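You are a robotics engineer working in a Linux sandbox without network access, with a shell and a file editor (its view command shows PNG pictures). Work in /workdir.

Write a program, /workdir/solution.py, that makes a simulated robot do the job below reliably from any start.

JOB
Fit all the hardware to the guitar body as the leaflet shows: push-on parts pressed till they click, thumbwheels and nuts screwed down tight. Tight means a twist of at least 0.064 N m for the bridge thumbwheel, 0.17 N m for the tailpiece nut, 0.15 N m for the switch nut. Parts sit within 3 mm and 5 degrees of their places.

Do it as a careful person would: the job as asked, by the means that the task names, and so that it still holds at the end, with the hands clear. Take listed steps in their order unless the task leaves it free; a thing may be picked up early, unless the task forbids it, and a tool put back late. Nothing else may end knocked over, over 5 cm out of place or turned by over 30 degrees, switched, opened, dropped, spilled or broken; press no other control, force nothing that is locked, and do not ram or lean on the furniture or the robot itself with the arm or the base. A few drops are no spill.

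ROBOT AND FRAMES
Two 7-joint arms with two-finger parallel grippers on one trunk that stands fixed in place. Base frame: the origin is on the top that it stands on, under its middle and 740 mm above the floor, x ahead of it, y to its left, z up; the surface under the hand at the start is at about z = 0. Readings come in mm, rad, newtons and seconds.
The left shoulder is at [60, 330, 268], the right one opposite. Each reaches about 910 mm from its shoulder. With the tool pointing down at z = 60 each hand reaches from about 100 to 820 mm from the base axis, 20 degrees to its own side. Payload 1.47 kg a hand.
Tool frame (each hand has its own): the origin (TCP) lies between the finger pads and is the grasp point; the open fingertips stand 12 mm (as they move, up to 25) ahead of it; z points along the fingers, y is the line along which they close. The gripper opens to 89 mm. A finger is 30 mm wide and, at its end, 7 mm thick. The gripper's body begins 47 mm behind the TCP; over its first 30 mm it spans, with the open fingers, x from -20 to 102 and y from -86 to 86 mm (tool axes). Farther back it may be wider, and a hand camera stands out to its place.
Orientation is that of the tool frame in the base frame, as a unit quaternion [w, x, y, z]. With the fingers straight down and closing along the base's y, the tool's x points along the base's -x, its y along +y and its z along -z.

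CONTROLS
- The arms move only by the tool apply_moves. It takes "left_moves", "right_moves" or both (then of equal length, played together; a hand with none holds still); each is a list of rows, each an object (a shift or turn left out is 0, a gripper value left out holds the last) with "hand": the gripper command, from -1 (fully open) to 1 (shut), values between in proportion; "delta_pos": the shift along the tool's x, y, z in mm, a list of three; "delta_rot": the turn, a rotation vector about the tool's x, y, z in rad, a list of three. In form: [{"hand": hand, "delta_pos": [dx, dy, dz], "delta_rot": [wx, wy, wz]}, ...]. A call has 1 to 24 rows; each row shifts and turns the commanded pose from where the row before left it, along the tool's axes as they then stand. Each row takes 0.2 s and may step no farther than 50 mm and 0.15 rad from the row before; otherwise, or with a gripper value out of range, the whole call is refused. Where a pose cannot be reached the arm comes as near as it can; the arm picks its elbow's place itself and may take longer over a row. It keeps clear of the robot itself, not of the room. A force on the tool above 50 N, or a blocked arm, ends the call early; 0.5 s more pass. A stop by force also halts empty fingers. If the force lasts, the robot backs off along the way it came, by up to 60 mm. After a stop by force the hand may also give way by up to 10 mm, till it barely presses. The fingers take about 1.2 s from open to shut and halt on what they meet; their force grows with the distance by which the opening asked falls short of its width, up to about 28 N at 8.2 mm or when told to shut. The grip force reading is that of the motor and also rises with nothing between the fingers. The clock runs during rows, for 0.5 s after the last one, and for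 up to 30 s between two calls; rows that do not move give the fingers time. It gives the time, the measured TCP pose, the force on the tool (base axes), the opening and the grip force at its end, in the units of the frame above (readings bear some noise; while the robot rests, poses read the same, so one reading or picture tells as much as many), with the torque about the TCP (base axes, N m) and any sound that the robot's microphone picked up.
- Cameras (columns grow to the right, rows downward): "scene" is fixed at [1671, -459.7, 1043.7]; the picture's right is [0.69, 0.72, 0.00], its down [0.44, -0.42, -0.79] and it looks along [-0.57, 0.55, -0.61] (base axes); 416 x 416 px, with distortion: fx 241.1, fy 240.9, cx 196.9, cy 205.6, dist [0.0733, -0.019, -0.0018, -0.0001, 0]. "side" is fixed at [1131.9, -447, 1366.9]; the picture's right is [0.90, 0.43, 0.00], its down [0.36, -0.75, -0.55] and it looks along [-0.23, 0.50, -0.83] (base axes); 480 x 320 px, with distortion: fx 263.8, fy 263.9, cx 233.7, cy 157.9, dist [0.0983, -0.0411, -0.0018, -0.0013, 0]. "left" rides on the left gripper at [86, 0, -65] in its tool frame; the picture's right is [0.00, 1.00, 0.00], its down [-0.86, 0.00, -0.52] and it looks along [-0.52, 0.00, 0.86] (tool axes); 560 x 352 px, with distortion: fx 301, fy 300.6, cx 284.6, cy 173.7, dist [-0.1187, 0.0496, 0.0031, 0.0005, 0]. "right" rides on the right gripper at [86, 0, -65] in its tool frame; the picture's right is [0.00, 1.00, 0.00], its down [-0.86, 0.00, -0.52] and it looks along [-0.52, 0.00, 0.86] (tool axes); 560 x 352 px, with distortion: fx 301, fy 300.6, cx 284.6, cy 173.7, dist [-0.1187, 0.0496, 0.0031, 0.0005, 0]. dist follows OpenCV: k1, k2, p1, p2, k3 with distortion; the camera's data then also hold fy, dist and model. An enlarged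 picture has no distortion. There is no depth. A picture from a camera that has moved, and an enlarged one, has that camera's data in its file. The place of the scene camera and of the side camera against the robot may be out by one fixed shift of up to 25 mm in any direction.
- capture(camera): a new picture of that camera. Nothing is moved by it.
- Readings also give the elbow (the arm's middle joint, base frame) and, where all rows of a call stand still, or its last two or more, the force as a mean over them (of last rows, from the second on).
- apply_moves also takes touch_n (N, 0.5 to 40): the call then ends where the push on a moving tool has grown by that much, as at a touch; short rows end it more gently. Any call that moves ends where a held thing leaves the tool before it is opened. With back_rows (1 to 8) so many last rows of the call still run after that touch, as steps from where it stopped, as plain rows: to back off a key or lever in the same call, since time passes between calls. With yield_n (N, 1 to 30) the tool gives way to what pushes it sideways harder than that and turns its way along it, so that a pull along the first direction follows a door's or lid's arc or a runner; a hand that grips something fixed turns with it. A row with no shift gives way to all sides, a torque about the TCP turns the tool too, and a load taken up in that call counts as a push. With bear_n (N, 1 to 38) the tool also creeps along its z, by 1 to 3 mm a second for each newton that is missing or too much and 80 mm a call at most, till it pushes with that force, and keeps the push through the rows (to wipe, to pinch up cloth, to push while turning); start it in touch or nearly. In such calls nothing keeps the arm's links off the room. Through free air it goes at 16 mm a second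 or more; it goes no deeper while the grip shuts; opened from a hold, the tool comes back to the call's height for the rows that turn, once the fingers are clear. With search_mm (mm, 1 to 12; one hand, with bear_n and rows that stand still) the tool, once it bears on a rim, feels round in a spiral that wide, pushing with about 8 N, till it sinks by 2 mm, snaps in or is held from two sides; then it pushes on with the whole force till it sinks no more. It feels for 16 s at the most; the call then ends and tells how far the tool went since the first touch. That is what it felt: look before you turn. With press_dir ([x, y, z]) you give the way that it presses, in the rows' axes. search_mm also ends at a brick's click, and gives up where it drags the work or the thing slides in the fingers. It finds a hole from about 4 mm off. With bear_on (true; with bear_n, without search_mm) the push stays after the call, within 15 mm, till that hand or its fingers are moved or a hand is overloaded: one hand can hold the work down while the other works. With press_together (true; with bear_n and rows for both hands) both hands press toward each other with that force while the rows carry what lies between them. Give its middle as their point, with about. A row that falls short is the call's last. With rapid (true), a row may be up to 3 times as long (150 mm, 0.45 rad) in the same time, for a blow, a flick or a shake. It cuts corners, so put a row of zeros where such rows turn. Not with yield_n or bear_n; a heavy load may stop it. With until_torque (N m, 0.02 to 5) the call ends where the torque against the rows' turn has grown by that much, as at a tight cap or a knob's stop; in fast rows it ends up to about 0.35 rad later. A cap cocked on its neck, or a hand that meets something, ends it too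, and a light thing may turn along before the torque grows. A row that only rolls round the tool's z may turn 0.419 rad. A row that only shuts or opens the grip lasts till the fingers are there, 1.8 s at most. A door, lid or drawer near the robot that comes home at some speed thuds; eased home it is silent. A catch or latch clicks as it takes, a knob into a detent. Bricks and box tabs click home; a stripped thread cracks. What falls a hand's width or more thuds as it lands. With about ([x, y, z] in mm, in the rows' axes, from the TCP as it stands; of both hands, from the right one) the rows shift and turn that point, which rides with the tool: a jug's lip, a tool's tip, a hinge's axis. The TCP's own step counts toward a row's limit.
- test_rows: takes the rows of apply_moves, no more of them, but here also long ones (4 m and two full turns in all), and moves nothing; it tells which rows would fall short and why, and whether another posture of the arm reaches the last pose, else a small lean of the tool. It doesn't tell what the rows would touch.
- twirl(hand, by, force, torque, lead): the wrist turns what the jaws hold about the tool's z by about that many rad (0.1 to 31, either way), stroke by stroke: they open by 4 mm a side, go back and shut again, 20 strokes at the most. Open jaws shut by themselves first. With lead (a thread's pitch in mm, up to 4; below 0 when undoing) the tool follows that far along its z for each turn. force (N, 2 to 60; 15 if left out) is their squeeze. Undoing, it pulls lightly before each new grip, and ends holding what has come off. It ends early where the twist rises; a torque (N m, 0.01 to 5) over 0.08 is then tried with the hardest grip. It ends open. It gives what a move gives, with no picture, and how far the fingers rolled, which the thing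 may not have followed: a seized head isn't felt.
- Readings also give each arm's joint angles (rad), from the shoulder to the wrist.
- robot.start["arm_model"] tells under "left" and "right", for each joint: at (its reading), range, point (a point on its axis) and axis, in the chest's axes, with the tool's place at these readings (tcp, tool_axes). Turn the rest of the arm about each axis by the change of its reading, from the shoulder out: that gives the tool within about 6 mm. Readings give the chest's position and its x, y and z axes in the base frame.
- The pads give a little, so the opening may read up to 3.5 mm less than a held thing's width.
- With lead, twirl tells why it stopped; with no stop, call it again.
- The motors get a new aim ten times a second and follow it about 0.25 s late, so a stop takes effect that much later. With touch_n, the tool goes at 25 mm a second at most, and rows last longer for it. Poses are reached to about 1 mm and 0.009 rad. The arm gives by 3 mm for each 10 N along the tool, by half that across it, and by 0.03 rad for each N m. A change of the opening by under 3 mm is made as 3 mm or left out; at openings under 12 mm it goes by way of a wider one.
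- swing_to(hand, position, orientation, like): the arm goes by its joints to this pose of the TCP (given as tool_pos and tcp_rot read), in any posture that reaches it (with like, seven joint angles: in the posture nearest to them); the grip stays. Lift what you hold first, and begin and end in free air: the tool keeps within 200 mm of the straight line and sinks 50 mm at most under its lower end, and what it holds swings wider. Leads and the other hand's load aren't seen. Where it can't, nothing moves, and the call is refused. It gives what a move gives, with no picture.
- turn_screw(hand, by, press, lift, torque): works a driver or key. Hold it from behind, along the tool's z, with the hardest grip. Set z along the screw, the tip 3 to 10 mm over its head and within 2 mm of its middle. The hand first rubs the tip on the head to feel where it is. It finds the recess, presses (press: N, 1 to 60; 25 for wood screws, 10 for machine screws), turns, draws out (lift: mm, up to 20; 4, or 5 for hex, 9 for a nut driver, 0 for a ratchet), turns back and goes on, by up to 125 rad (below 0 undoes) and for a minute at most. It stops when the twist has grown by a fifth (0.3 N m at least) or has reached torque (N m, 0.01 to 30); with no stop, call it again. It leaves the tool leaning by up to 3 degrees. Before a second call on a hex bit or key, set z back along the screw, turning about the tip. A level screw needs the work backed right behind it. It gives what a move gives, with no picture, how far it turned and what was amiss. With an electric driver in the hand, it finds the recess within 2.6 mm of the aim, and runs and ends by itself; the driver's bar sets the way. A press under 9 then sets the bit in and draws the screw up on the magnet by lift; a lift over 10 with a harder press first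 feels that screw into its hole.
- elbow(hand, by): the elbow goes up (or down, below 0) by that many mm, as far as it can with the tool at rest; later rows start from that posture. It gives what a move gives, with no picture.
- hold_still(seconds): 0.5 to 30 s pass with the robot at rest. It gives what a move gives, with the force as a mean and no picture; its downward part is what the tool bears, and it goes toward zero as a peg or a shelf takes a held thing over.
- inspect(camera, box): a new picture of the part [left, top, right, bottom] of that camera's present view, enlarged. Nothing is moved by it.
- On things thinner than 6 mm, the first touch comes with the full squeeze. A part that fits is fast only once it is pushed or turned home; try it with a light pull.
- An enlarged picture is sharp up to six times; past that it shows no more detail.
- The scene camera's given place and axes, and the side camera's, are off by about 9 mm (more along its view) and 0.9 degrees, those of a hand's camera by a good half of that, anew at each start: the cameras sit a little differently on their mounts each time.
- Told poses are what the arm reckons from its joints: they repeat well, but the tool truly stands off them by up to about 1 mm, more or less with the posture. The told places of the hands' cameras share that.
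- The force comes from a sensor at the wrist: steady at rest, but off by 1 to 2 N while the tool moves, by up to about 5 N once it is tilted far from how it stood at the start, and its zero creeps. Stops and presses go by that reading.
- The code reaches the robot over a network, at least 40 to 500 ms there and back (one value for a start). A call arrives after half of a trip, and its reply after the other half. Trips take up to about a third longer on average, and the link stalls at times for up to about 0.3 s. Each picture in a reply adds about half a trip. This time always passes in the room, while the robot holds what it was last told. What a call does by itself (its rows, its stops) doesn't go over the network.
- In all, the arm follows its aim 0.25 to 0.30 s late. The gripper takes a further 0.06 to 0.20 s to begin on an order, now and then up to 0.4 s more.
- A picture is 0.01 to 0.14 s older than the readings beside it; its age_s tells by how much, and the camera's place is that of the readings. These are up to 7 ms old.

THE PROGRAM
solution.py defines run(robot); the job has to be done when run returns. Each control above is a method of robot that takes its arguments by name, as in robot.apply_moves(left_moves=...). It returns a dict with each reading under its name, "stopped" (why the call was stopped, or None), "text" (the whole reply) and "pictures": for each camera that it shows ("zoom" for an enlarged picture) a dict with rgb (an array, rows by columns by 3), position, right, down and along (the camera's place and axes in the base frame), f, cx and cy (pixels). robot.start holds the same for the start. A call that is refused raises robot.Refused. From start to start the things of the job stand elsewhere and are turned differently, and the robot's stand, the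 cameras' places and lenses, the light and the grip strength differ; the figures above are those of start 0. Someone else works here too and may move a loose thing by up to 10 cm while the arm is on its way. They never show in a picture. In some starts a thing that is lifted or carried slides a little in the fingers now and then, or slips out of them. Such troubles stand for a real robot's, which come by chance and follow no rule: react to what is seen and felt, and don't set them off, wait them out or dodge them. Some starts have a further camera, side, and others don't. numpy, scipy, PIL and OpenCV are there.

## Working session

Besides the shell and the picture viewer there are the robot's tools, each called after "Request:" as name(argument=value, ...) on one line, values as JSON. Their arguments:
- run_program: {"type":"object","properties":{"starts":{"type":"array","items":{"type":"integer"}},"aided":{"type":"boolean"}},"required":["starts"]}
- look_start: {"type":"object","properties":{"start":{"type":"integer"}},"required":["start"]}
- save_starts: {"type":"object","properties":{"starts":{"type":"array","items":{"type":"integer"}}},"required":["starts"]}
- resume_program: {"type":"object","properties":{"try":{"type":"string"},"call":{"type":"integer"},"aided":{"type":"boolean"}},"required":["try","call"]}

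Start 0 reads:
time: 0.0
left_tool_pos: [393.8, 242.8, 286.8]
left_tcp_rot: [0.001, -0.001, 1.0, -0.001]
left_wrist_force: [0.0, 0.0, 0.0]
left_moment: [0.0, 0.0, 0.0]
left_grip_width: 88.9
left_grasp_force: 0.1
left_joint angles: [1.398, -0.784, -0.836, 2.272, -0.555, 1.473, -2.347]
left_elbow: [67.1, 516.0, 500.1]
right_tool_pos: [452.0, -98.4, 269.5]
right_tcp_rot: [0.0, 0.0, 1.0, 0.0]
right_wrist_force: [0.0, 0.0, 0.0]
right_moment: [0.0, 0.0, 0.0]
right_grip_width: 88.9
right_grasp_force: 0.1
right_joint angles: [0.531, -0.072, 0.002, 2.0, 0.0, 1.213, -2.608]
right_elbow: [86.9, -314.3, 564.1]
chest position: [-0.0, 0.0, 267.9]
chest axes: [[1.0, 0.0, 0.0], [0.0, 1.0, 0.0], [0.0, 0.0, 1.0]]
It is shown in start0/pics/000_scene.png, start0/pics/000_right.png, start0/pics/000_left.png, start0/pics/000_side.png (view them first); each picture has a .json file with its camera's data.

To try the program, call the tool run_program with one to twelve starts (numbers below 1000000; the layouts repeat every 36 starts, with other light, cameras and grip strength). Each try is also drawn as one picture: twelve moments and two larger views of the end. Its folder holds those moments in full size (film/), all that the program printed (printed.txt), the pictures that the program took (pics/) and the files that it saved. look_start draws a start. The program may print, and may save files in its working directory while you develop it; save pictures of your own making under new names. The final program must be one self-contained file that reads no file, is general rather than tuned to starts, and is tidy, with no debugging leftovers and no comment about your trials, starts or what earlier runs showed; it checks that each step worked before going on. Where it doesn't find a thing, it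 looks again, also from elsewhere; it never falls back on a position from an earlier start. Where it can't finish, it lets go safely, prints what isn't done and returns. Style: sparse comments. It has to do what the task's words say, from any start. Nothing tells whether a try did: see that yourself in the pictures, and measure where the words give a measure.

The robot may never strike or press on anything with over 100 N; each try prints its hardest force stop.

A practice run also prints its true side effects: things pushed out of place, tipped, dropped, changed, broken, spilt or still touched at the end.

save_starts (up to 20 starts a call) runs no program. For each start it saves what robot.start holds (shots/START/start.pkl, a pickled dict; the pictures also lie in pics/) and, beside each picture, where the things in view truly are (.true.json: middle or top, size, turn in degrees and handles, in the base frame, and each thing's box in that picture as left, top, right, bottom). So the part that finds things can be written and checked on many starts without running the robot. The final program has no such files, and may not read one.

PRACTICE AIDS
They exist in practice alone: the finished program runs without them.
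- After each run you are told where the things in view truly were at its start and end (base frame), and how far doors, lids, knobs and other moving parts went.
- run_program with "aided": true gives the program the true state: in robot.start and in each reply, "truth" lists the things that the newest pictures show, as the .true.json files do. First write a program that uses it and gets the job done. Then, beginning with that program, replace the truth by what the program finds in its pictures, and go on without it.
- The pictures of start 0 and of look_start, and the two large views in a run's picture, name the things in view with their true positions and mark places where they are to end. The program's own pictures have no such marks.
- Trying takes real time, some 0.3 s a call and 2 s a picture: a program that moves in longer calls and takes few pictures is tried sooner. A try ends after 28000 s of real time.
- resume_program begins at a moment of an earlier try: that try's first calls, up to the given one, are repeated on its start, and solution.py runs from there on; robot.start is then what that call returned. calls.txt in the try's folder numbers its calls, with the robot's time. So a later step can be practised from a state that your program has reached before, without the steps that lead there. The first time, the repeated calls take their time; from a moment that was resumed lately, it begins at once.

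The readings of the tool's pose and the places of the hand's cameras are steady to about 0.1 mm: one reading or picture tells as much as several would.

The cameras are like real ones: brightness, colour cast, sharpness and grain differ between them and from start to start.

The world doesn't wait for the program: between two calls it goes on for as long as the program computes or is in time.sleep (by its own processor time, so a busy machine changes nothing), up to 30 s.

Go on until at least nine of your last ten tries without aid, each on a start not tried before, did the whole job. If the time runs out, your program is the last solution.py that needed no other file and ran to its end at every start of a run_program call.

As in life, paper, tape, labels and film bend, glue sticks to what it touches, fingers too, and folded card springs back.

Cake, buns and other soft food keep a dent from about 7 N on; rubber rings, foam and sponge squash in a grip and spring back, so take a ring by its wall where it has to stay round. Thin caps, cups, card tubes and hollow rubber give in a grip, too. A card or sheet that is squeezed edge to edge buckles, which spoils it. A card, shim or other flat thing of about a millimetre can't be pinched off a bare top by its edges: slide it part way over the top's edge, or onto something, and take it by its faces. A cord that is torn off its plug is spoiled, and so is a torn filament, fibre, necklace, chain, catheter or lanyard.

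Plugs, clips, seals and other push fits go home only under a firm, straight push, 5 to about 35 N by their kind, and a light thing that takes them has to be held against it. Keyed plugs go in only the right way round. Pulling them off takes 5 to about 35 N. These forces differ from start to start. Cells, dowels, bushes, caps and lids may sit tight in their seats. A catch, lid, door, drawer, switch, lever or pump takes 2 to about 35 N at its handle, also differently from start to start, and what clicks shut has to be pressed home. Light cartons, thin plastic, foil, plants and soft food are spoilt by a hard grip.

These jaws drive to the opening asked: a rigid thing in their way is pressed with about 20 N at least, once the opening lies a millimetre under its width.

```bash
cd /workdir; ls -laR . | head -50; nproc; free -g; python3 -c "import numpy, scipy, cv2, PIL; print(numpy.__version__, scipy.__version__, cv2.__version__, PIL.__version__)"; for f in start0/pics/*.json; do echo $f; cat $f; echo; done
```

```text
.:
total 16
drwxr-xr-x  4 agent agent 4096 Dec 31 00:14 .
drwxr-xr-x 22 root  root  4096 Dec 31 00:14 ..
drwxr-xr-x  2 agent agent 4096 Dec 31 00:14 pics
drwxr-xr-x  3 agent agent 4096 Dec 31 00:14 start0

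./pics:
total 8
drwxr-xr-x 2 agent agent 4096 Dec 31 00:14 .
drwxr-xr-x 4 agent agent 4096 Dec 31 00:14 ..

./start0:
total 12
drwxr-xr-x 3 agent agent 4096 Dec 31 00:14 .
drwxr-xr-x 4 agent agent 4096 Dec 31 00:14 ..
drwxr-xr-x 2 agent agent 4096 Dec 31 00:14 pics

./start0/pics:
total 1056
drwxr-xr-x 2 agent agent   4096 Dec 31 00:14 .
drwxr-xr-x 3 agent agent   4096 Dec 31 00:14 ..
-rw-r--r-- 1 agent agent    272 Jan  1  1970 000_left.json
-rw-r--r-- 1 agent agent 244322 Jan  1  1970 000_left.png
-rw-r--r-- 1 agent agent    269 Jan  1  1970 000_right.json
-rw-r--r-- 1 agent agent 254077 Jan  1  1970 000_right.png
-rw-r--r-- 1 agent agent    274 Jan  1  1970 000_scene.json
-rw-r--r-- 1 agent agent 308587 Jan  1  1970 000_scene.png
-rw-r--r-- 1 agent agent    277 Jan  1  1970 000_side.json
-rw-r--r-- 1 agent agent 238335 Jan  1  1970 000_side.png
2
               total        used        free      shared  buff/cache   available
Mem:               3           0           3           0           0           3
Swap:              0           0           0
2.3.5 1.16.1 4.12.0 12.3.0
start0/pics/000_left.json
{"position": [308.0, 241.7, 351.5], "right": [-0.0005, 1.0, -0.0007], "down": [0.8547, 0.0008, 0.5192], "along": [0.5192, -0.0003, -0.8547], "f": 301.0, "cx": 284.6, "cy": 173.7, "fy": 300.6, "dist": [-0.1187, 0.0496, 0.0031, 0.0005, 0], "model": "radial", "age_s": 0.039}
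start0/pics/000_right.json
{"position": [365.6, -98.5, 333.9], "right": [0.001, 1.0, 0.0003], "down": [0.8565, -0.001, 0.5163], "along": [0.5163, -0.0004, -0.8565], "f": 301.0, "cx": 284.6, "cy": 173.7, "fy": 300.6, "dist": [-0.1187, 0.0496, 0.0031, 0.0005, 0], "model": "radial", "age_s": 0.033}
start0/pics/000_scene.json
{"position": [1671.0, -459.7, 1043.7], "right": [0.69, 0.7238, 0.0], "down": [0.4417, -0.4211, -0.7922], "along": [-0.5734, 0.5466, -0.6103], "f": 241.1, "cx": 196.9, "cy": 205.6, "fy": 240.9, "dist": [0.0733, -0.019, -0.0018, -0.0001, 0], "model": "radial", "age_s": 0.055}
start0/pics/000_side.json
{"position": [1131.9, -447.0, 1366.9], "right": [0.9046, 0.4263, 0.0], "down": [0.3557, -0.7548, -0.5512], "along": [-0.2349, 0.4986, -0.8344], "f": 263.8, "cx": 233.7, "cy": 157.9, "fy": 263.9, "dist": [0.0983, -0.0411, -0.0018, -0.0013, 0], "model": "radial", "age_s": 0.022}
```

View /workdir/start0/pics/000_scene.png

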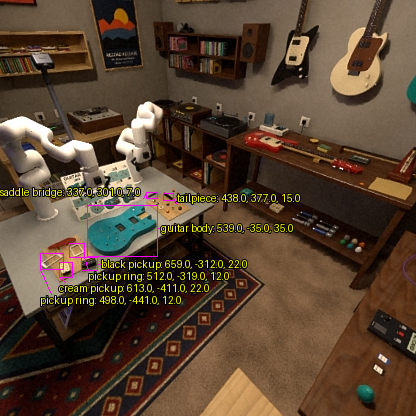

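View /workdir/start0/pics/000_right.png

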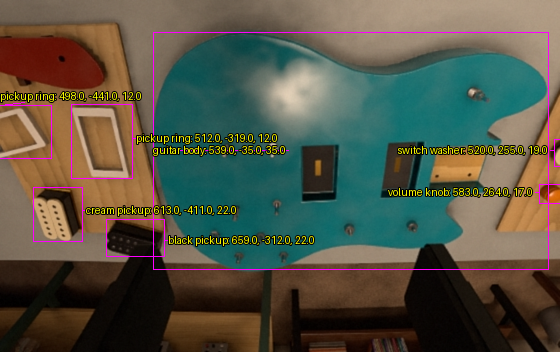

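View /workdir/start0/pics/000_left.png

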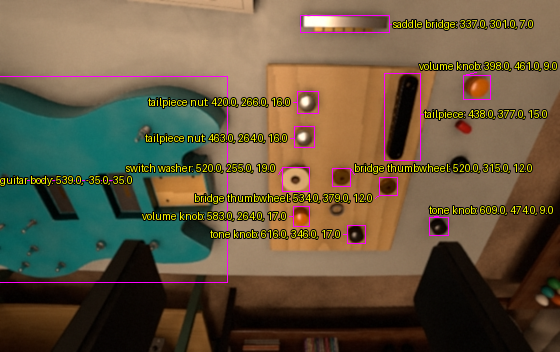

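View /workdir/start0/pics/000_side.png

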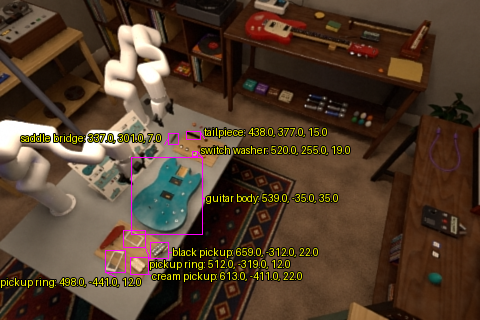

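Request:
save_starts(starts=[0,1,2,3,4,5,6,7,8,9,10,11,12,13,14,15,16,17])

```text
shots/0: start.pkl, pics/000_scene.true.json, pics/000_right.true.json, pics/000_left.true.json, pics/000_side.true.json
shots/1: start.pkl, pics/000_scene.true.json, pics/000_right.true.json, pics/000_left.true.json, pics/000_side.true.json
shots/2: start.pkl, pics/000_scene.true.json, pics/000_right.true.json, pics/000_left.true.json, pics/000_side.true.json
shots/3: start.pkl, pics/000_scene.true.json, pics/000_right.true.json, pics/000_left.true.json, pics/000_side.true.json
shots/4: start.pkl, pics/000_scene.true.json, pics/000_right.true.json, pics/000_left.true.json, pics/000_side.true.json
shots/5: start.pkl, pics/000_scene.true.json, pics/000_right.true.json, pics/000_left.true.json, pics/000_side.true.json
shots/6: start.pkl, pics/000_scene.true.json, pics/000_right.true.json, pics/000_left.true.json, pics/000_side.true.json
shots/7: start.pkl, pics/000_scene.true.json, pics/000_right.true.json, pics/000_left.true.json, pics/000_side.true.json
shots/8: start.pkl, pics/000_scene.true.json, pics/000_right.true.json, pics/000_left.true.json, pics/000_side.true.json
shots/9: start.pkl, pics/000_scene.true.json, pics/000_right.true.json, pics/000_left.true.json, pics/000_side.true.json
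shots/10: start.pkl, pics/000_scene.true.json, pics/000_right.true.json, pics/000_left.true.json, pics/000_side.true.json
shots/11: start.pkl, pics/000_scene.true.json, pics/000_right.true.json, pics/000_left.true.json, pics/000_side.true.json
shots/12: start.pkl, pics/000_scene.true.json, pics/000_right.true.json, pics/000_left.true.json, pics/000_side.true.json
shots/13: start.pkl, pics/000_scene.true.json, pics/000_right.true.json, pics/000_left.true.json, pics/000_side.true.json
shots/14: start.pkl, pics/000_scene.true.json, pics/000_right.true.json, pics/000_left.true.json, pics/000_side.true.json
shots/15: start.pkl, pics/000_scene.true.json, pics/000_right.true.json, pics/000_left.true.json, pics/000_side.true.json
shots/16: start.pkl, pics/000_scene.true.json, pics/000_right.true.json, pics/000_left.true.json, pics/000_side.true.json
shots/17: start.pkl, pics/000_scene.true.json, pics/000_right.true.json, pics/000_left.true.json, pics/000_side.true.json
```

```bash
cd /workdir; ls shots/0 shots/0/pics; for f in shots/0/pics/*.true.json; do echo $f; python3 -c "
import json,sys
d=json.load(open('$f'))
if isinstance(d,dict):
    for k,v in d.items():
        if isinstance(v,list):
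            print(k)
            for x in v: print('  ',x)
        else: print(k,v)
else:
    for x in d: print(x)
"; done; python3 -c "
import pickle
d=pickle.load(open('shots/0/start.pkl','rb'))
for k,v in d.items():
    if k=='pictures':
        for c,p in v.items(): print(c,{a:(b if a!='rgb' else b.shape) for a,b in p.items()})
    else: print(k,v)
"
```

```text
shots/0:
pics
start.pkl

shots/0/pics:
000_left.json
000_left.png
000_left.true.json
000_right.json
000_right.png
000_right.true.json
000_scene.json
000_scene.png
000_scene.true.json
000_side.json
000_side.png
000_side.true.json
shots/0/pics/000_left.true.json
time_s 0.0
things
   {'name': 'guitar body', 'centre': [539.0, -35.0, 35.0], 'size': [421.0, 307.0, 70.0], 'yaw': 93.0, 'tilt': 0, 'foot_top_z': [0.0, 70.0], 'box': [-3, 76, 227, 282]}
   {'name': 'saddle bridge', 'centre': [337.0, 301.0, 7.0], 'size': [14.0, 90.0, 15.0], 'yaw': -180.0, 'tilt': 90, 'foot_top_z': [0.0, 14.0], 'box': [300, 15, 389, 32]}
   {'name': 'tailpiece', 'centre': [438.0, 377.0, 15.0], 'size': [19.0, 104.0, 13.0], 'yaw': 90.0, 'tilt': 0, 'foot_top_z': [8.0, 21.0], 'box': [384, 73, 420, 160]}
   {'name': 'switch washer', 'centre': [520.0, 255.0, 19.0], 'size': [35.0, 35.0, 2.0], 'yaw': 90.0, 'tilt': 0, 'foot_top_z': [18.0, 20.0], 'box': [282, 167, 309, 191]}
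   {'name': 'black pickup', 'centre': [659.0, -312.0, 22.0], 'size': [38.0, 70.0, 28.0], 'yaw': -19.0, 'tilt': 0, 'foot_top_z': [8.0, 36.0]}
   {'name': 'pickup ring', 'centre': [512.0, -319.0, 12.0], 'size': [50.0, 92.0, 8.0], 'yaw': 87.0, 'tilt': 0, 'foot_top_z': [8.0, 16.0]}
   {'name': 'cream pickup', 'centre': [613.0, -411.0, 22.0], 'size': [38.0, 70.0, 28.0], 'yaw': 82.0, 'tilt': 0, 'foot_top_z': [8.0, 36.0]}
   {'name': 'pickup ring', 'centre': [498.0, -441.0, 12.0], 'size': [50.0, 92.0, 8.0], 'yaw': -167.0, 'tilt': 0, 'foot_top_z': [8.0, 16.0]}
   {'name': 'bridge thumbwheel', 'centre': [520.0, 315.0, 12.0], 'size': [23.0, 23.0, 8.0], 'yaw': 90.0, 'tilt': 0, 'foot_top_z': [8.0, 16.0], 'box': [332, 168, 350, 186]}
   {'name': 'tailpiece nut', 'centre': [420.0, 266.0, 16.0], 'size': [23.0, 23.0, 16.0], 'yaw': 131.0, 'tilt': 0, 'foot_top_z': [8.0, 24.0], 'box': [297, 91, 318, 113]}
   {'name': 'bridge thumbwheel', 'centre': [534.0, 379.0, 12.0], 'size': [23.0, 23.0, 8.0], 'yaw': 34.0, 'tilt': 0, 'foot_top_z': [8.0, 16.0], 'box': [379, 177, 397, 195]}
   {'name': 'tailpiece nut', 'centre': [463.0, 264.0, 16.0], 'size': [23.0, 23.0, 16.0], 'yaw': -104.0, 'tilt': 0, 'foot_top_z': [8.0, 24.0], 'box': [294, 126, 314, 147]}
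   {'name': 'volume knob', 'centre': [583.0, 264.0, 17.0], 'size': [23.0, 23.0, 19.0], 'yaw': -42.0, 'tilt': 0, 'foot_top_z': [8.0, 27.0], 'box': [293, 206, 309, 226]}
   {'name': 'volume knob', 'centre': [398.0, 461.0, 9.0], 'size': [23.0, 23.0, 19.0], 'yaw': 62.0, 'tilt': 0, 'foot_top_z': [0.0, 19.0], 'box': [463, 75, 490, 99]}
   {'name': 'tone knob', 'centre': [616.0, 346.0, 17.0], 'size': [23.0, 23.0, 19.0], 'yaw': -65.0, 'tilt': 0, 'foot_top_z': [8.0, 27.0], 'box': [347, 225, 365, 243]}
   {'name': 'tone knob', 'centre': [609.0, 474.0, 9.0], 'size': [23.0, 23.0, 19.0], 'yaw': -96.0, 'tilt': 0, 'foot_top_z': [0.0, 19.0], 'box': [429, 217, 448, 235]}
shots/0/pics/000_right.true.json
time_s 0.0
things
   {'name': 'guitar body', 'centre': [539.0, -35.0, 35.0], 'size': [421.0, 307.0, 70.0], 'yaw': 93.0, 'tilt': 0, 'foot_top_z': [0.0, 70.0], 'box': [153, 32, 548, 269]}
   {'name': 'saddle bridge', 'centre': [337.0, 301.0, 7.0], 'size': [14.0, 90.0, 15.0], 'yaw': -180.0, 'tilt': 90, 'foot_top_z': [0.0, 14.0]}
   {'name': 'tailpiece', 'centre': [438.0, 377.0, 15.0], 'size': [19.0, 104.0, 13.0], 'yaw': 90.0, 'tilt': 0, 'foot_top_z': [8.0, 21.0]}
   {'name': 'switch washer', 'centre': [520.0, 255.0, 19.0], 'size': [35.0, 35.0, 2.0], 'yaw': 90.0, 'tilt': 0, 'foot_top_z': [18.0, 20.0], 'box': [554, 139, 573, 166]}
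   {'name': 'black pickup', 'centre': [659.0, -312.0, 22.0], 'size': [38.0, 70.0, 28.0], 'yaw': -19.0, 'tilt': 0, 'foot_top_z': [8.0, 36.0], 'box': [106, 219, 164, 256]}
   {'name': 'pickup ring', 'centre': [512.0, -319.0, 12.0], 'size': [50.0, 92.0, 8.0], 'yaw': 87.0, 'tilt': 0, 'foot_top_z': [8.0, 16.0], 'box': [71, 104, 132, 178]}
   {'name': 'cream pickup', 'centre': [613.0, -411.0, 22.0], 'size': [38.0, 70.0, 28.0], 'yaw': 82.0, 'tilt': 0, 'foot_top_z': [8.0, 36.0], 'box': [33, 187, 82, 241]}
   {'name': 'pickup ring', 'centre': [498.0, -441.0, 12.0], 'size': [50.0, 92.0, 8.0], 'yaw': -167.0, 'tilt': 0, 'foot_top_z': [8.0, 16.0], 'box': [-3, 105, 51, 158]}
   {'name': 'bridge thumbwheel', 'centre': [520.0, 315.0, 12.0], 'size': [23.0, 23.0, 8.0], 'yaw': 90.0, 'tilt': 0, 'foot_top_z': [8.0, 16.0]}
   {'name': 'tailpiece nut', 'centre': [420.0, 266.0, 16.0], 'size': [23.0, 23.0, 16.0], 'yaw': 131.0, 'tilt': 0, 'foot_top_z': [8.0, 24.0]}
   {'name': 'bridge thumbwheel', 'centre': [534.0, 379.0, 12.0], 'size': [23.0, 23.0, 8.0], 'yaw': 34.0, 'tilt': 0, 'foot_top_z': [8.0, 16.0]}
   {'name': 'tailpiece nut', 'centre': [463.0, 264.0, 16.0], 'size': [23.0, 23.0, 16.0], 'yaw': -104.0, 'tilt': 0, 'foot_top_z': [8.0, 24.0]}
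   {'name': 'volume knob', 'centre': [583.0, 264.0, 17.0], 'size': [23.0, 23.0, 19.0], 'yaw': -42.0, 'tilt': 0, 'foot_top_z': [8.0, 27.0], 'box': [539, 184, 565, 203]}
   {'name': 'volume knob', 'centre': [398.0, 461.0, 9.0], 'size': [23.0, 23.0, 19.0], 'yaw': 62.0, 'tilt': 0, 'foot_top_z': [0.0, 19.0]}
   {'name': 'tone knob', 'centre': [616.0, 346.0, 17.0], 'size': [23.0, 23.0, 19.0], 'yaw': -65.0, 'tilt': 0, 'foot_top_z': [8.0, 27.0]}
   {'name': 'tone knob', 'centre': [609.0, 474.0, 9.0], 'size': [23.0, 23.0, 19.0], 'yaw': -96.0, 'tilt': 0, 'foot_top_z': [0.0, 19.0]}
shots/0/pics/000_scene.true.json
time_s 0.0
things
   {'name': 'guitar body', 'centre': [539.0, -35.0, 35.0], 'size': [421.0, 307.0, 70.0], 'yaw': 93.0, 'tilt': 0, 'foot_top_z': [0.0, 70.0], 'box': [87, 205, 157, 256]}
   {'name': 'saddle bridge', 'centre': [337.0, 301.0, 7.0], 'size': [14.0, 90.0, 15.0], 'yaw': -180.0, 'tilt': 90, 'foot_top_z': [0.0, 14.0], 'box': [146, 192, 157, 198]}
   {'name': 'tailpiece', 'centre': [438.0, 377.0, 15.0], 'size': [19.0, 104.0, 13.0], 'yaw': 90.0, 'tilt': 0, 'foot_top_z': [8.0, 21.0], 'box': [163, 193, 173, 200]}
   {'name': 'switch washer', 'centre': [520.0, 255.0, 19.0], 'size': [35.0, 35.0, 2.0], 'yaw': 90.0, 'tilt': 0, 'foot_top_z': [18.0, 20.0]}
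   {'name': 'black pickup', 'centre': [659.0, -312.0, 22.0], 'size': [38.0, 70.0, 28.0], 'yaw': -19.0, 'tilt': 0, 'foot_top_z': [8.0, 36.0], 'box': [81, 257, 97, 270]}
   {'name': 'pickup ring', 'centre': [512.0, -319.0, 12.0], 'size': [50.0, 92.0, 8.0], 'yaw': 87.0, 'tilt': 0, 'foot_top_z': [8.0, 16.0], 'box': [69, 243, 84, 257]}
   {'name': 'cream pickup', 'centre': [613.0, -411.0, 22.0], 'size': [38.0, 70.0, 28.0], 'yaw': 82.0, 'tilt': 0, 'foot_top_z': [8.0, 36.0], 'box': [59, 262, 72, 277]}
   {'name': 'pickup ring', 'centre': [498.0, -441.0, 12.0], 'size': [50.0, 92.0, 8.0], 'yaw': -167.0, 'tilt': 0, 'foot_top_z': [8.0, 16.0], 'box': [40, 253, 63, 269]}
   {'name': 'bridge thumbwheel', 'centre': [520.0, 315.0, 12.0], 'size': [23.0, 23.0, 8.0], 'yaw': 90.0, 'tilt': 0, 'foot_top_z': [8.0, 16.0]}
   {'name': 'tailpiece nut', 'centre': [420.0, 266.0, 16.0], 'size': [23.0, 23.0, 16.0], 'yaw': 131.0, 'tilt': 0, 'foot_top_z': [8.0, 24.0]}
   {'name': 'bridge thumbwheel', 'centre': [534.0, 379.0, 12.0], 'size': [23.0, 23.0, 8.0], 'yaw': 34.0, 'tilt': 0, 'foot_top_z': [8.0, 16.0]}
   {'name': 'tailpiece nut', 'centre': [463.0, 264.0, 16.0], 'size': [23.0, 23.0, 16.0], 'yaw': -104.0, 'tilt': 0, 'foot_top_z': [8.0, 24.0]}
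   {'name': 'volume knob', 'centre': [583.0, 264.0, 17.0], 'size': [23.0, 23.0, 19.0], 'yaw': -42.0, 'tilt': 0, 'foot_top_z': [8.0, 27.0]}
   {'name': 'volume knob', 'centre': [398.0, 461.0, 9.0], 'size': [23.0, 23.0, 19.0], 'yaw': 62.0, 'tilt': 0, 'foot_top_z': [0.0, 19.0]}
   {'name': 'tone knob', 'centre': [616.0, 346.0, 17.0], 'size': [23.0, 23.0, 19.0], 'yaw': -65.0, 'tilt': 0, 'foot_top_z': [8.0, 27.0]}
   {'name': 'tone knob', 'centre': [609.0, 474.0, 9.0], 'size': [23.0, 23.0, 19.0], 'yaw': -96.0, 'tilt': 0, 'foot_top_z': [0.0, 19.0]}
shots/0/pics/000_side.true.json
time_s 0.0
things
   {'name': 'guitar body', 'centre': [539.0, -35.0, 35.0], 'size': [421.0, 307.0, 70.0], 'yaw': 93.0, 'tilt': 0, 'foot_top_z': [0.0, 70.0], 'box': [131, 157, 202, 234]}
   {'name': 'saddle bridge', 'centre': [337.0, 301.0, 7.0], 'size': [14.0, 90.0, 15.0], 'yaw': -180.0, 'tilt': 90, 'foot_top_z': [0.0, 14.0], 'box': [168, 133, 178, 144]}
   {'name': 'tailpiece', 'centre': [438.0, 377.0, 15.0], 'size': [19.0, 104.0, 13.0], 'yaw': 90.0, 'tilt': 0, 'foot_top_z': [8.0, 21.0], 'box': [186, 131, 200, 139]}
   {'name': 'switch washer', 'centre': [520.0, 255.0, 19.0], 'size': [35.0, 35.0, 2.0], 'yaw': 90.0, 'tilt': 0, 'foot_top_z': [18.0, 20.0], 'box': [192, 151, 197, 156]}
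   {'name': 'black pickup', 'centre': [659.0, -312.0, 22.0], 'size': [38.0, 70.0, 28.0], 'yaw': -19.0, 'tilt': 0, 'foot_top_z': [8.0, 36.0], 'box': [150, 242, 168, 258]}
   {'name': 'pickup ring', 'centre': [512.0, -319.0, 12.0], 'size': [50.0, 92.0, 8.0], 'yaw': 87.0, 'tilt': 0, 'foot_top_z': [8.0, 16.0], 'box': [123, 230, 145, 247]}
   {'name': 'cream pickup', 'centre': [613.0, -411.0, 22.0], 'size': [38.0, 70.0, 28.0], 'yaw': 82.0, 'tilt': 0, 'foot_top_z': [8.0, 36.0], 'box': [130, 257, 148, 274]}
   {'name': 'pickup ring', 'centre': [498.0, -441.0, 12.0], 'size': [50.0, 92.0, 8.0], 'yaw': -167.0, 'tilt': 0, 'foot_top_z': [8.0, 16.0], 'box': [105, 250, 125, 272]}
   {'name': 'bridge thumbwheel', 'centre': [520.0, 315.0, 12.0], 'size': [23.0, 23.0, 8.0], 'yaw': 90.0, 'tilt': 0, 'foot_top_z': [8.0, 16.0]}
   {'name': 'tailpiece nut', 'centre': [420.0, 266.0, 16.0], 'size': [23.0, 23.0, 16.0], 'yaw': 131.0, 'tilt': 0, 'foot_top_z': [8.0, 24.0]}
   {'name': 'bridge thumbwheel', 'centre': [534.0, 379.0, 12.0], 'size': [23.0, 23.0, 8.0], 'yaw': 34.0, 'tilt': 0, 'foot_top_z': [8.0, 16.0]}
   {'name': 'tailpiece nut', 'centre': [463.0, 264.0, 16.0], 'size': [23.0, 23.0, 16.0], 'yaw': -104.0, 'tilt': 0, 'foot_top_z': [8.0, 24.0]}
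   {'name': 'volume knob', 'centre': [583.0, 264.0, 17.0], 'size': [23.0, 23.0, 19.0], 'yaw': -42.0, 'tilt': 0, 'foot_top_z': [8.0, 27.0]}
   {'name': 'volume knob', 'centre': [398.0, 461.0, 9.0], 'size': [23.0, 23.0, 19.0], 'yaw': 62.0, 'tilt': 0, 'foot_top_z': [0.0, 19.0]}
   {'name': 'tone knob', 'centre': [616.0, 346.0, 17.0], 'size': [23.0, 23.0, 19.0], 'yaw': -65.0, 'tilt': 0, 'foot_top_z': [8.0, 27.0]}
   {'name': 'tone knob', 'centre': [609.0, 474.0, 9.0], 'size': [23.0, 23.0, 19.0], 'yaw': -96.0, 'tilt': 0, 'foot_top_z': [0.0, 19.0]}
stopped None
text time: 0.0
left_tool_pos: [393.8, 242.8, 286.8]
left_tcp_rot: [0.001, -0.001, 1.0, -0.001]
left_wrist_force: [0.0, 0.0, 0.0]
left_moment: [0.0, 0.0, 0.0]
left_grip_width: 88.9
left_grasp_force: 0.1
left_joint angles: [1.398, -0.784, -0.836, 2.272, -0.555, 1.473, -2.347]
left_elbow: [67.1, 516.0, 500.1]
right_tool_pos: [452.0, -98.4, 269.5]
right_tcp_rot: [0.0, 0.0, 1.0, 0.0]
right_wrist_force: [0.0, 0.0, 0.0]
right_moment: [0.0, 0.0, 0.0]
right_grip_width: 88.9
right_grasp_force: 0.1
right_joint angles: [0.531, -0.072, 0.002, 2.0, 0.0, 1.213, -2.608]
right_elbow: [86.9, -314.3, 564.1]
chest position: [-0.0, 0.0, 267.9]
chest axes: [[1.0, 0.0, 0.0], [0.0, 1.0, 0.0], [0.0, 0.0, 1.0]]
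time 0.0
left_tool_pos [393.8, 242.8, 286.8]
left_tcp_rot [0.001, -0.001, 1.0, -0.001]
left_wrist_force [0.0, 0.0, 0.0]
left_moment [0.0, 0.0, 0.0]
left_grip_width 88.9
left_grasp_force 0.1
left_joint angles [1.398, -0.784, -0.836, 2.272, -0.555, 1.473, -2.347]
left_elbow [67.1, 516.0, 500.1]
right_tool_pos [452.0, -98.4, 269.5]
right_tcp_rot [0.0, 0.0, 1.0, 0.0]
right_wrist_force [0.0, 0.0, 0.0]
right_moment [0.0, 0.0, 0.0]
right_grip_width 88.9
right_grasp_force 0.1
right_joint angles [0.531, -0.072, 0.002, 2.0, 0.0, 1.213, -2.608]
right_elbow [86.9, -314.3, 564.1]
chest position [-0.0, 0.0, 267.9]
chest axes [[1.0, 0.0, 0.0], [0.0, 1.0, 0.0], [0.0, 0.0, 1.0]]
scene {'position': array([1671. , -459.7, 1043.7]), 'right': array([0.69  , 0.7238, 0.    ]), 'down': array([ 0.4417, -0.4211, -0.7922]), 'along': array([-0.5734,  0.5466, -0.6103]), 'f': 241.1, 'cx': 196.9, 'cy': 205.6, 'fy': 240.9, 'dist': array([ 0.0733, -0.019 , -0.0018, -0.0001,  0.    ]), 'model': 'radial', 'age_s': 0.055, 'rgb': (416, 416, 3)}
right {'position': array([365.6, -98.5, 333.9]), 'right': array([1.e-03, 1.e+00, 3.e-04]), 'down': array([ 0.8565, -0.001 ,  0.5163]), 'along': array([ 5.163e-01, -4.000e-04, -8.565e-01]), 'f': 301.0, 'cx': 284.6, 'cy': 173.7, 'fy': 300.6, 'dist': array([-0.1187,  0.0496,  0.0031,  0.0005,  0.    ]), 'model': 'radial', 'age_s': 0.033, 'rgb': (352, 560, 3)}
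left {'position': array([308. , 241.7, 351.5]), 'right': array([-5.e-04,  1.e+00, -7.e-04]), 'down': array([8.547e-01, 8.000e-04, 5.192e-01]), 'along': array([ 5.192e-01, -3.000e-04, -8.547e-01]), 'f': 301.0, 'cx': 284.6, 'cy': 173.7, 'fy': 300.6, 'dist': array([-0.1187,  0.0496,  0.0031,  0.0005,  0.    ]), 'model': 'radial', 'age_s': 0.039, 'rgb': (352, 560, 3)}
side {'position': array([1131.9, -447. , 1366.9]), 'right': array([0.9046, 0.4263, 0.    ]), 'down': array([ 0.3557, -0.7548, -0.5512]), 'along': array([-0.2349,  0.4986, -0.8344]), 'f': 263.8, 'cx': 233.7, 'cy': 157.9, 'fy': 263.9, 'dist': array([ 0.0983, -0.0411, -0.0018, -0.0013,  0.    ]), 'model': 'radial', 'age_s': 0.022, 'rgb': (320, 480, 3)}
arm_model {'left': {'at': [1.39836, -0.78383, -0.83549, 2.27224, -0.55484, 1.47271, -2.34694], 'range': [[-3.05433, 3.05433], [-2.02458, 2.05949], [-3.05433, 3.05433], [-0.05236, 3.15905], [-3.05433, 3.05433], [-1.65806, 3.10669], [-3.05433, 3.05433]], 'point': [[60.0, 330.0, 0.0], [60.0, 330.0, 0.0], [24.5, 533.8, 207.5], [67.1, 515.9, 232.4], [339.9, 297.2, 265.4], [339.9, 297.2, 265.4], [393.4, 242.9, 168.6]], 'axis': [[0.0, 0.0, -1.0], [0.9852, 0.1716, 0.0], [0.1211, -0.6956, -0.7082], [0.5707, 0.6325, -0.5237], [-0.6986, 0.7092, 0.0952], [0.7124, 0.7017, 0.0009], [-0.0026, 0.0014, 1.0]], 'slides': [False, False, False, False, False, False, False], 'tcp': [393.8, 242.7, 18.8], 'tool_axes': [[-1.0, -0.0016, -0.0026], [-0.0016, 1.0, -0.0014], [0.0026, -0.0014, -1.0]]}, 'right': {'at': [0.53075, -0.07121, 0.00262, 2.0005, 0.00017, 1.21265, -2.60839], 'range': [[-3.05433, 3.05433], [-2.02458, 2.05949], [-3.05433, 3.05433], [-0.05236, 3.15905], [-3.05433, 3.05433], [-1.65806, 3.10669], [-3.05433, 3.05433]], 'point': [[60.0, -330.0, 0.0], [60.0, -330.0, 0.0], [42.0, -340.5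, 292.3], [87.1, -313.9, 296.0], [386.7, -137.0, 248.4], [386.7, -137.0, 248.4], [452.1, -98.4, 151.3]], 'axis': [[0.0, 0.0, 1.0], [-0.5062, 0.8624, 0.0], [-0.0613, -0.036, 0.9975], [-0.5084, 0.8611, -0.0002], [0.8063, 0.476, -0.351], [-0.5084, 0.8612, 0.0001], [-0.0005, -0.0002, -1.0]], 'slides': [False, False, False, False, False, False, False], 'tcp': [452.1, -98.5, 1.5], 'tool_axes': [[-1.0, -0.0001, 0.0005], [-0.0001, 1.0, -0.0002], [-0.0005, -0.0002, -1.0]]}}
```

Request:
save_starts(starts=[18,19,20,21,22,23,24,25,26,27,28,29,30,31,32,33,34,35])

```text
shots/18: start.pkl, pics/000_scene.true.json, pics/000_right.true.json, pics/000_left.true.json, pics/000_side.true.json
shots/19: start.pkl, pics/000_scene.true.json, pics/000_right.true.json, pics/000_left.true.json, pics/000_side.true.json
shots/20: start.pkl, pics/000_scene.true.json, pics/000_right.true.json, pics/000_left.true.json, pics/000_side.true.json
shots/21: start.pkl, pics/000_scene.true.json, pics/000_right.true.json, pics/000_left.true.json, pics/000_side.true.json
shots/22: start.pkl, pics/000_scene.true.json, pics/000_right.true.json, pics/000_left.true.json, pics/000_side.true.json
shots/23: start.pkl, pics/000_scene.true.json, pics/000_right.true.json, pics/000_left.true.json, pics/000_side.true.json
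shots/24: start.pkl, pics/000_scene.true.json, pics/000_right.true.json, pics/000_left.true.json, pics/000_side.true.json
shots/25: start.pkl, pics/000_scene.true.json, pics/000_right.true.json, pics/000_left.true.json, pics/000_side.true.json
shots/26: start.pkl, pics/000_scene.true.json, pics/000_right.true.json, pics/000_left.true.json, pics/000_side.true.json
shots/27: start.pkl, pics/000_scene.true.json, pics/000_right.true.json, pics/000_left.true.json, pics/000_side.true.json
shots/28: start.pkl, pics/000_scene.true.json, pics/000_right.true.json, pics/000_left.true.json, pics/000_side.true.json
shots/29: start.pkl, pics/000_scene.true.json, pics/000_right.true.json, pics/000_left.true.json, pics/000_side.true.json
shots/30: start.pkl, pics/000_scene.true.json, pics/000_right.true.json, pics/000_left.true.json, pics/000_side.true.json
shots/31: start.pkl, pics/000_scene.true.json, pics/000_right.true.json, pics/000_left.true.json, pics/000_side.true.json
shots/32: start.pkl, pics/000_scene.true.json, pics/000_right.true.json, pics/000_left.true.json, pics/000_side.true.json
shots/33: start.pkl, pics/000_scene.true.json, pics/000_right.true.json, pics/000_left.true.json, pics/000_side.true.json
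shots/34: start.pkl, pics/000_scene.true.json, pics/000_right.true.json, pics/000_left.true.json, pics/000_side.true.json
shots/35: start.pkl, pics/000_scene.true.json, pics/000_right.true.json, pics/000_left.true.json, pics/000_side.true.json
```

```bash
cd /workdir; mkdir -p tmp; python3 -c "
import pickle, cv2, numpy as np
for g in range(3):
  rows=[]
  for s in range(g*6,g*6+6):
    d=pickle.load(open(f'shots/{s}/start.pkl','rb'))
    p=d['pictures']
    print(s,list(p), [p[k]['rgb'].shape for k in p], d['left_tool_pos'], d['right_tool_pos'],d['chest position'])
    a=np.hstack([p['right']['rgb'],p['left']['rgb']])
    a=a.copy(); cv2.putText(a,str(s),(5,25),0,1,(255,255,0),2)
    rows.append(a)
  im=np.vstack([np.hstack(rows[i:i+2]) for i in (0,2,4)])
  cv2.imwrite(f'tmp/m{g}.png',im[:,:,::-1])
"

```

```text
0 ['scene', 'right', 'left', 'side'] [(416, 416, 3), (352, 560, 3), (352, 560, 3), (320, 480, 3)] [393.8, 242.8, 286.8] [452.0, -98.4, 269.5] [-0.0, 0.0, 267.9]
1 ['scene', 'right', 'left', 'side'] [(416, 416, 3), (352, 560, 3), (352, 560, 3), (320, 480, 3)] [409.4, 325.0, 306.5] [386.0, -67.0, 324.4] [-0.0, 0.1, 268.0]
2 ['scene', 'right', 'left', 'side'] [(416, 416, 3), (352, 560, 3), (352, 560, 3), (320, 480, 3)] [372.0, 275.4, 324.9] [462.5, -18.5, 267.2] [0.1, 0.0, 267.9]
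3 ['scene', 'right', 'left', 'side'] [(416, 416, 3), (352, 560, 3), (352, 560, 3), (320, 480, 3)] [429.3, 379.1, 311.9] [460.2, -52.9, 264.0] [-0.3, 0.2, 267.8]
4 ['scene', 'right', 'left', 'side'] [(416, 416, 3), (352, 560, 3), (352, 560, 3), (320, 480, 3)] [392.4, 394.2, 296.9] [387.4, -58.9, 314.3] [-0.1, 0.0, 268.0]
5 ['scene', 'right', 'left', 'side'] [(416, 416, 3), (352, 560, 3), (352, 560, 3), (320, 480, 3)] [374.9, 271.5, 351.8] [462.5, -9.7, 279.6] [0.1, -0.0, 268.0]
6 ['scene', 'right', 'left', 'side'] [(416, 416, 3), (352, 560, 3), (352, 560, 3), (320, 480, 3)] [336.4, 200.2, 361.8] [448.5, -115.3, 268.0] [0.1, -0.1, 268.0]
7 ['scene', 'right', 'left', 'side'] [(416, 416, 3), (352, 560, 3), (352, 560, 3), (320, 480, 3)] [372.8, 274.6, 329.5] [387.9, -54.7, 323.2] [0.0, 0.0, 268.0]
8 ['scene', 'right', 'left', 'side'] [(416, 416, 3), (352, 560, 3), (352, 560, 3), (320, 480, 3)] [321.9, 633.1, 339.1] [383.8, -78.3, 285.8] [-0.1, -0.0, 267.9]
9 ['scene', 'right', 'left', 'side'] [(416, 416, 3), (352, 560, 3), (352, 560, 3), (320, 480, 3)] [395.4, 240.6, 300.6] [371.7, -123.3, 357.2] [-0.1, -0.0, 268.0]
10 ['scene', 'right', 'left', 'side'] [(416, 416, 3), (352, 560, 3), (352, 560, 3), (320, 480, 3)] [382.0, 260.5, 340.9] [383.6, -78.0, 330.1] [-0.2, -0.0, 267.9]
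11 ['scene', 'right', 'left', 'side'] [(416, 416, 3), (352, 560, 3), (352, 560, 3), (320, 480, 3)] [423.5, 186.2, 296.1] [380.9, -89.1, 320.2] [-0.0, -0.1, 267.9]
12 ['scene', 'right', 'left', 'side'] [(416, 416, 3), (352, 560, 3), (352, 560, 3), (320, 480, 3)] [434.2, 303.4, 269.9] [457.0, -73.5, 256.0] [0.1, 0.2, 267.9]
13 ['scene', 'right', 'left', 'side'] [(416, 416, 3), (352, 560, 3), (352, 560, 3), (320, 480, 3)] [347.1, 305.7, 338.1] [458.3, -62.2, 266.2] [0.1, 0.0, 267.9]
14 ['scene', 'right', 'left', 'side'] [(416, 416, 3), (352, 560, 3), (352, 560, 3), (320, 480, 3)] [372.0, 274.4, 310.7] [386.0, -65.9, 285.4] [0.0, 0.0, 268.0]
15 ['scene', 'right', 'left', 'side'] [(416, 416, 3), (352, 560, 3), (352, 560, 3), (320, 480, 3)] [337.8, 198.9, 358.8] [377.5, -104.5, 317.2] [0.2, -0.0, 268.1]
16 ['scene', 'right', 'left', 'side'] [(416, 416, 3), (352, 560, 3), (352, 560, 3), (320, 480, 3)] [388.3, 251.6, 338.7] [462.2, -24.5, 337.1] [0.0, 0.0, 268.1]
17 ['scene', 'right', 'left', 'side'] [(416, 416, 3), (352, 560, 3), (352, 560, 3), (320, 480, 3)] [340.8, 192.3, 353.5] [374.6, -114.8, 340.7] [0.0, 0.1, 268.2]
```

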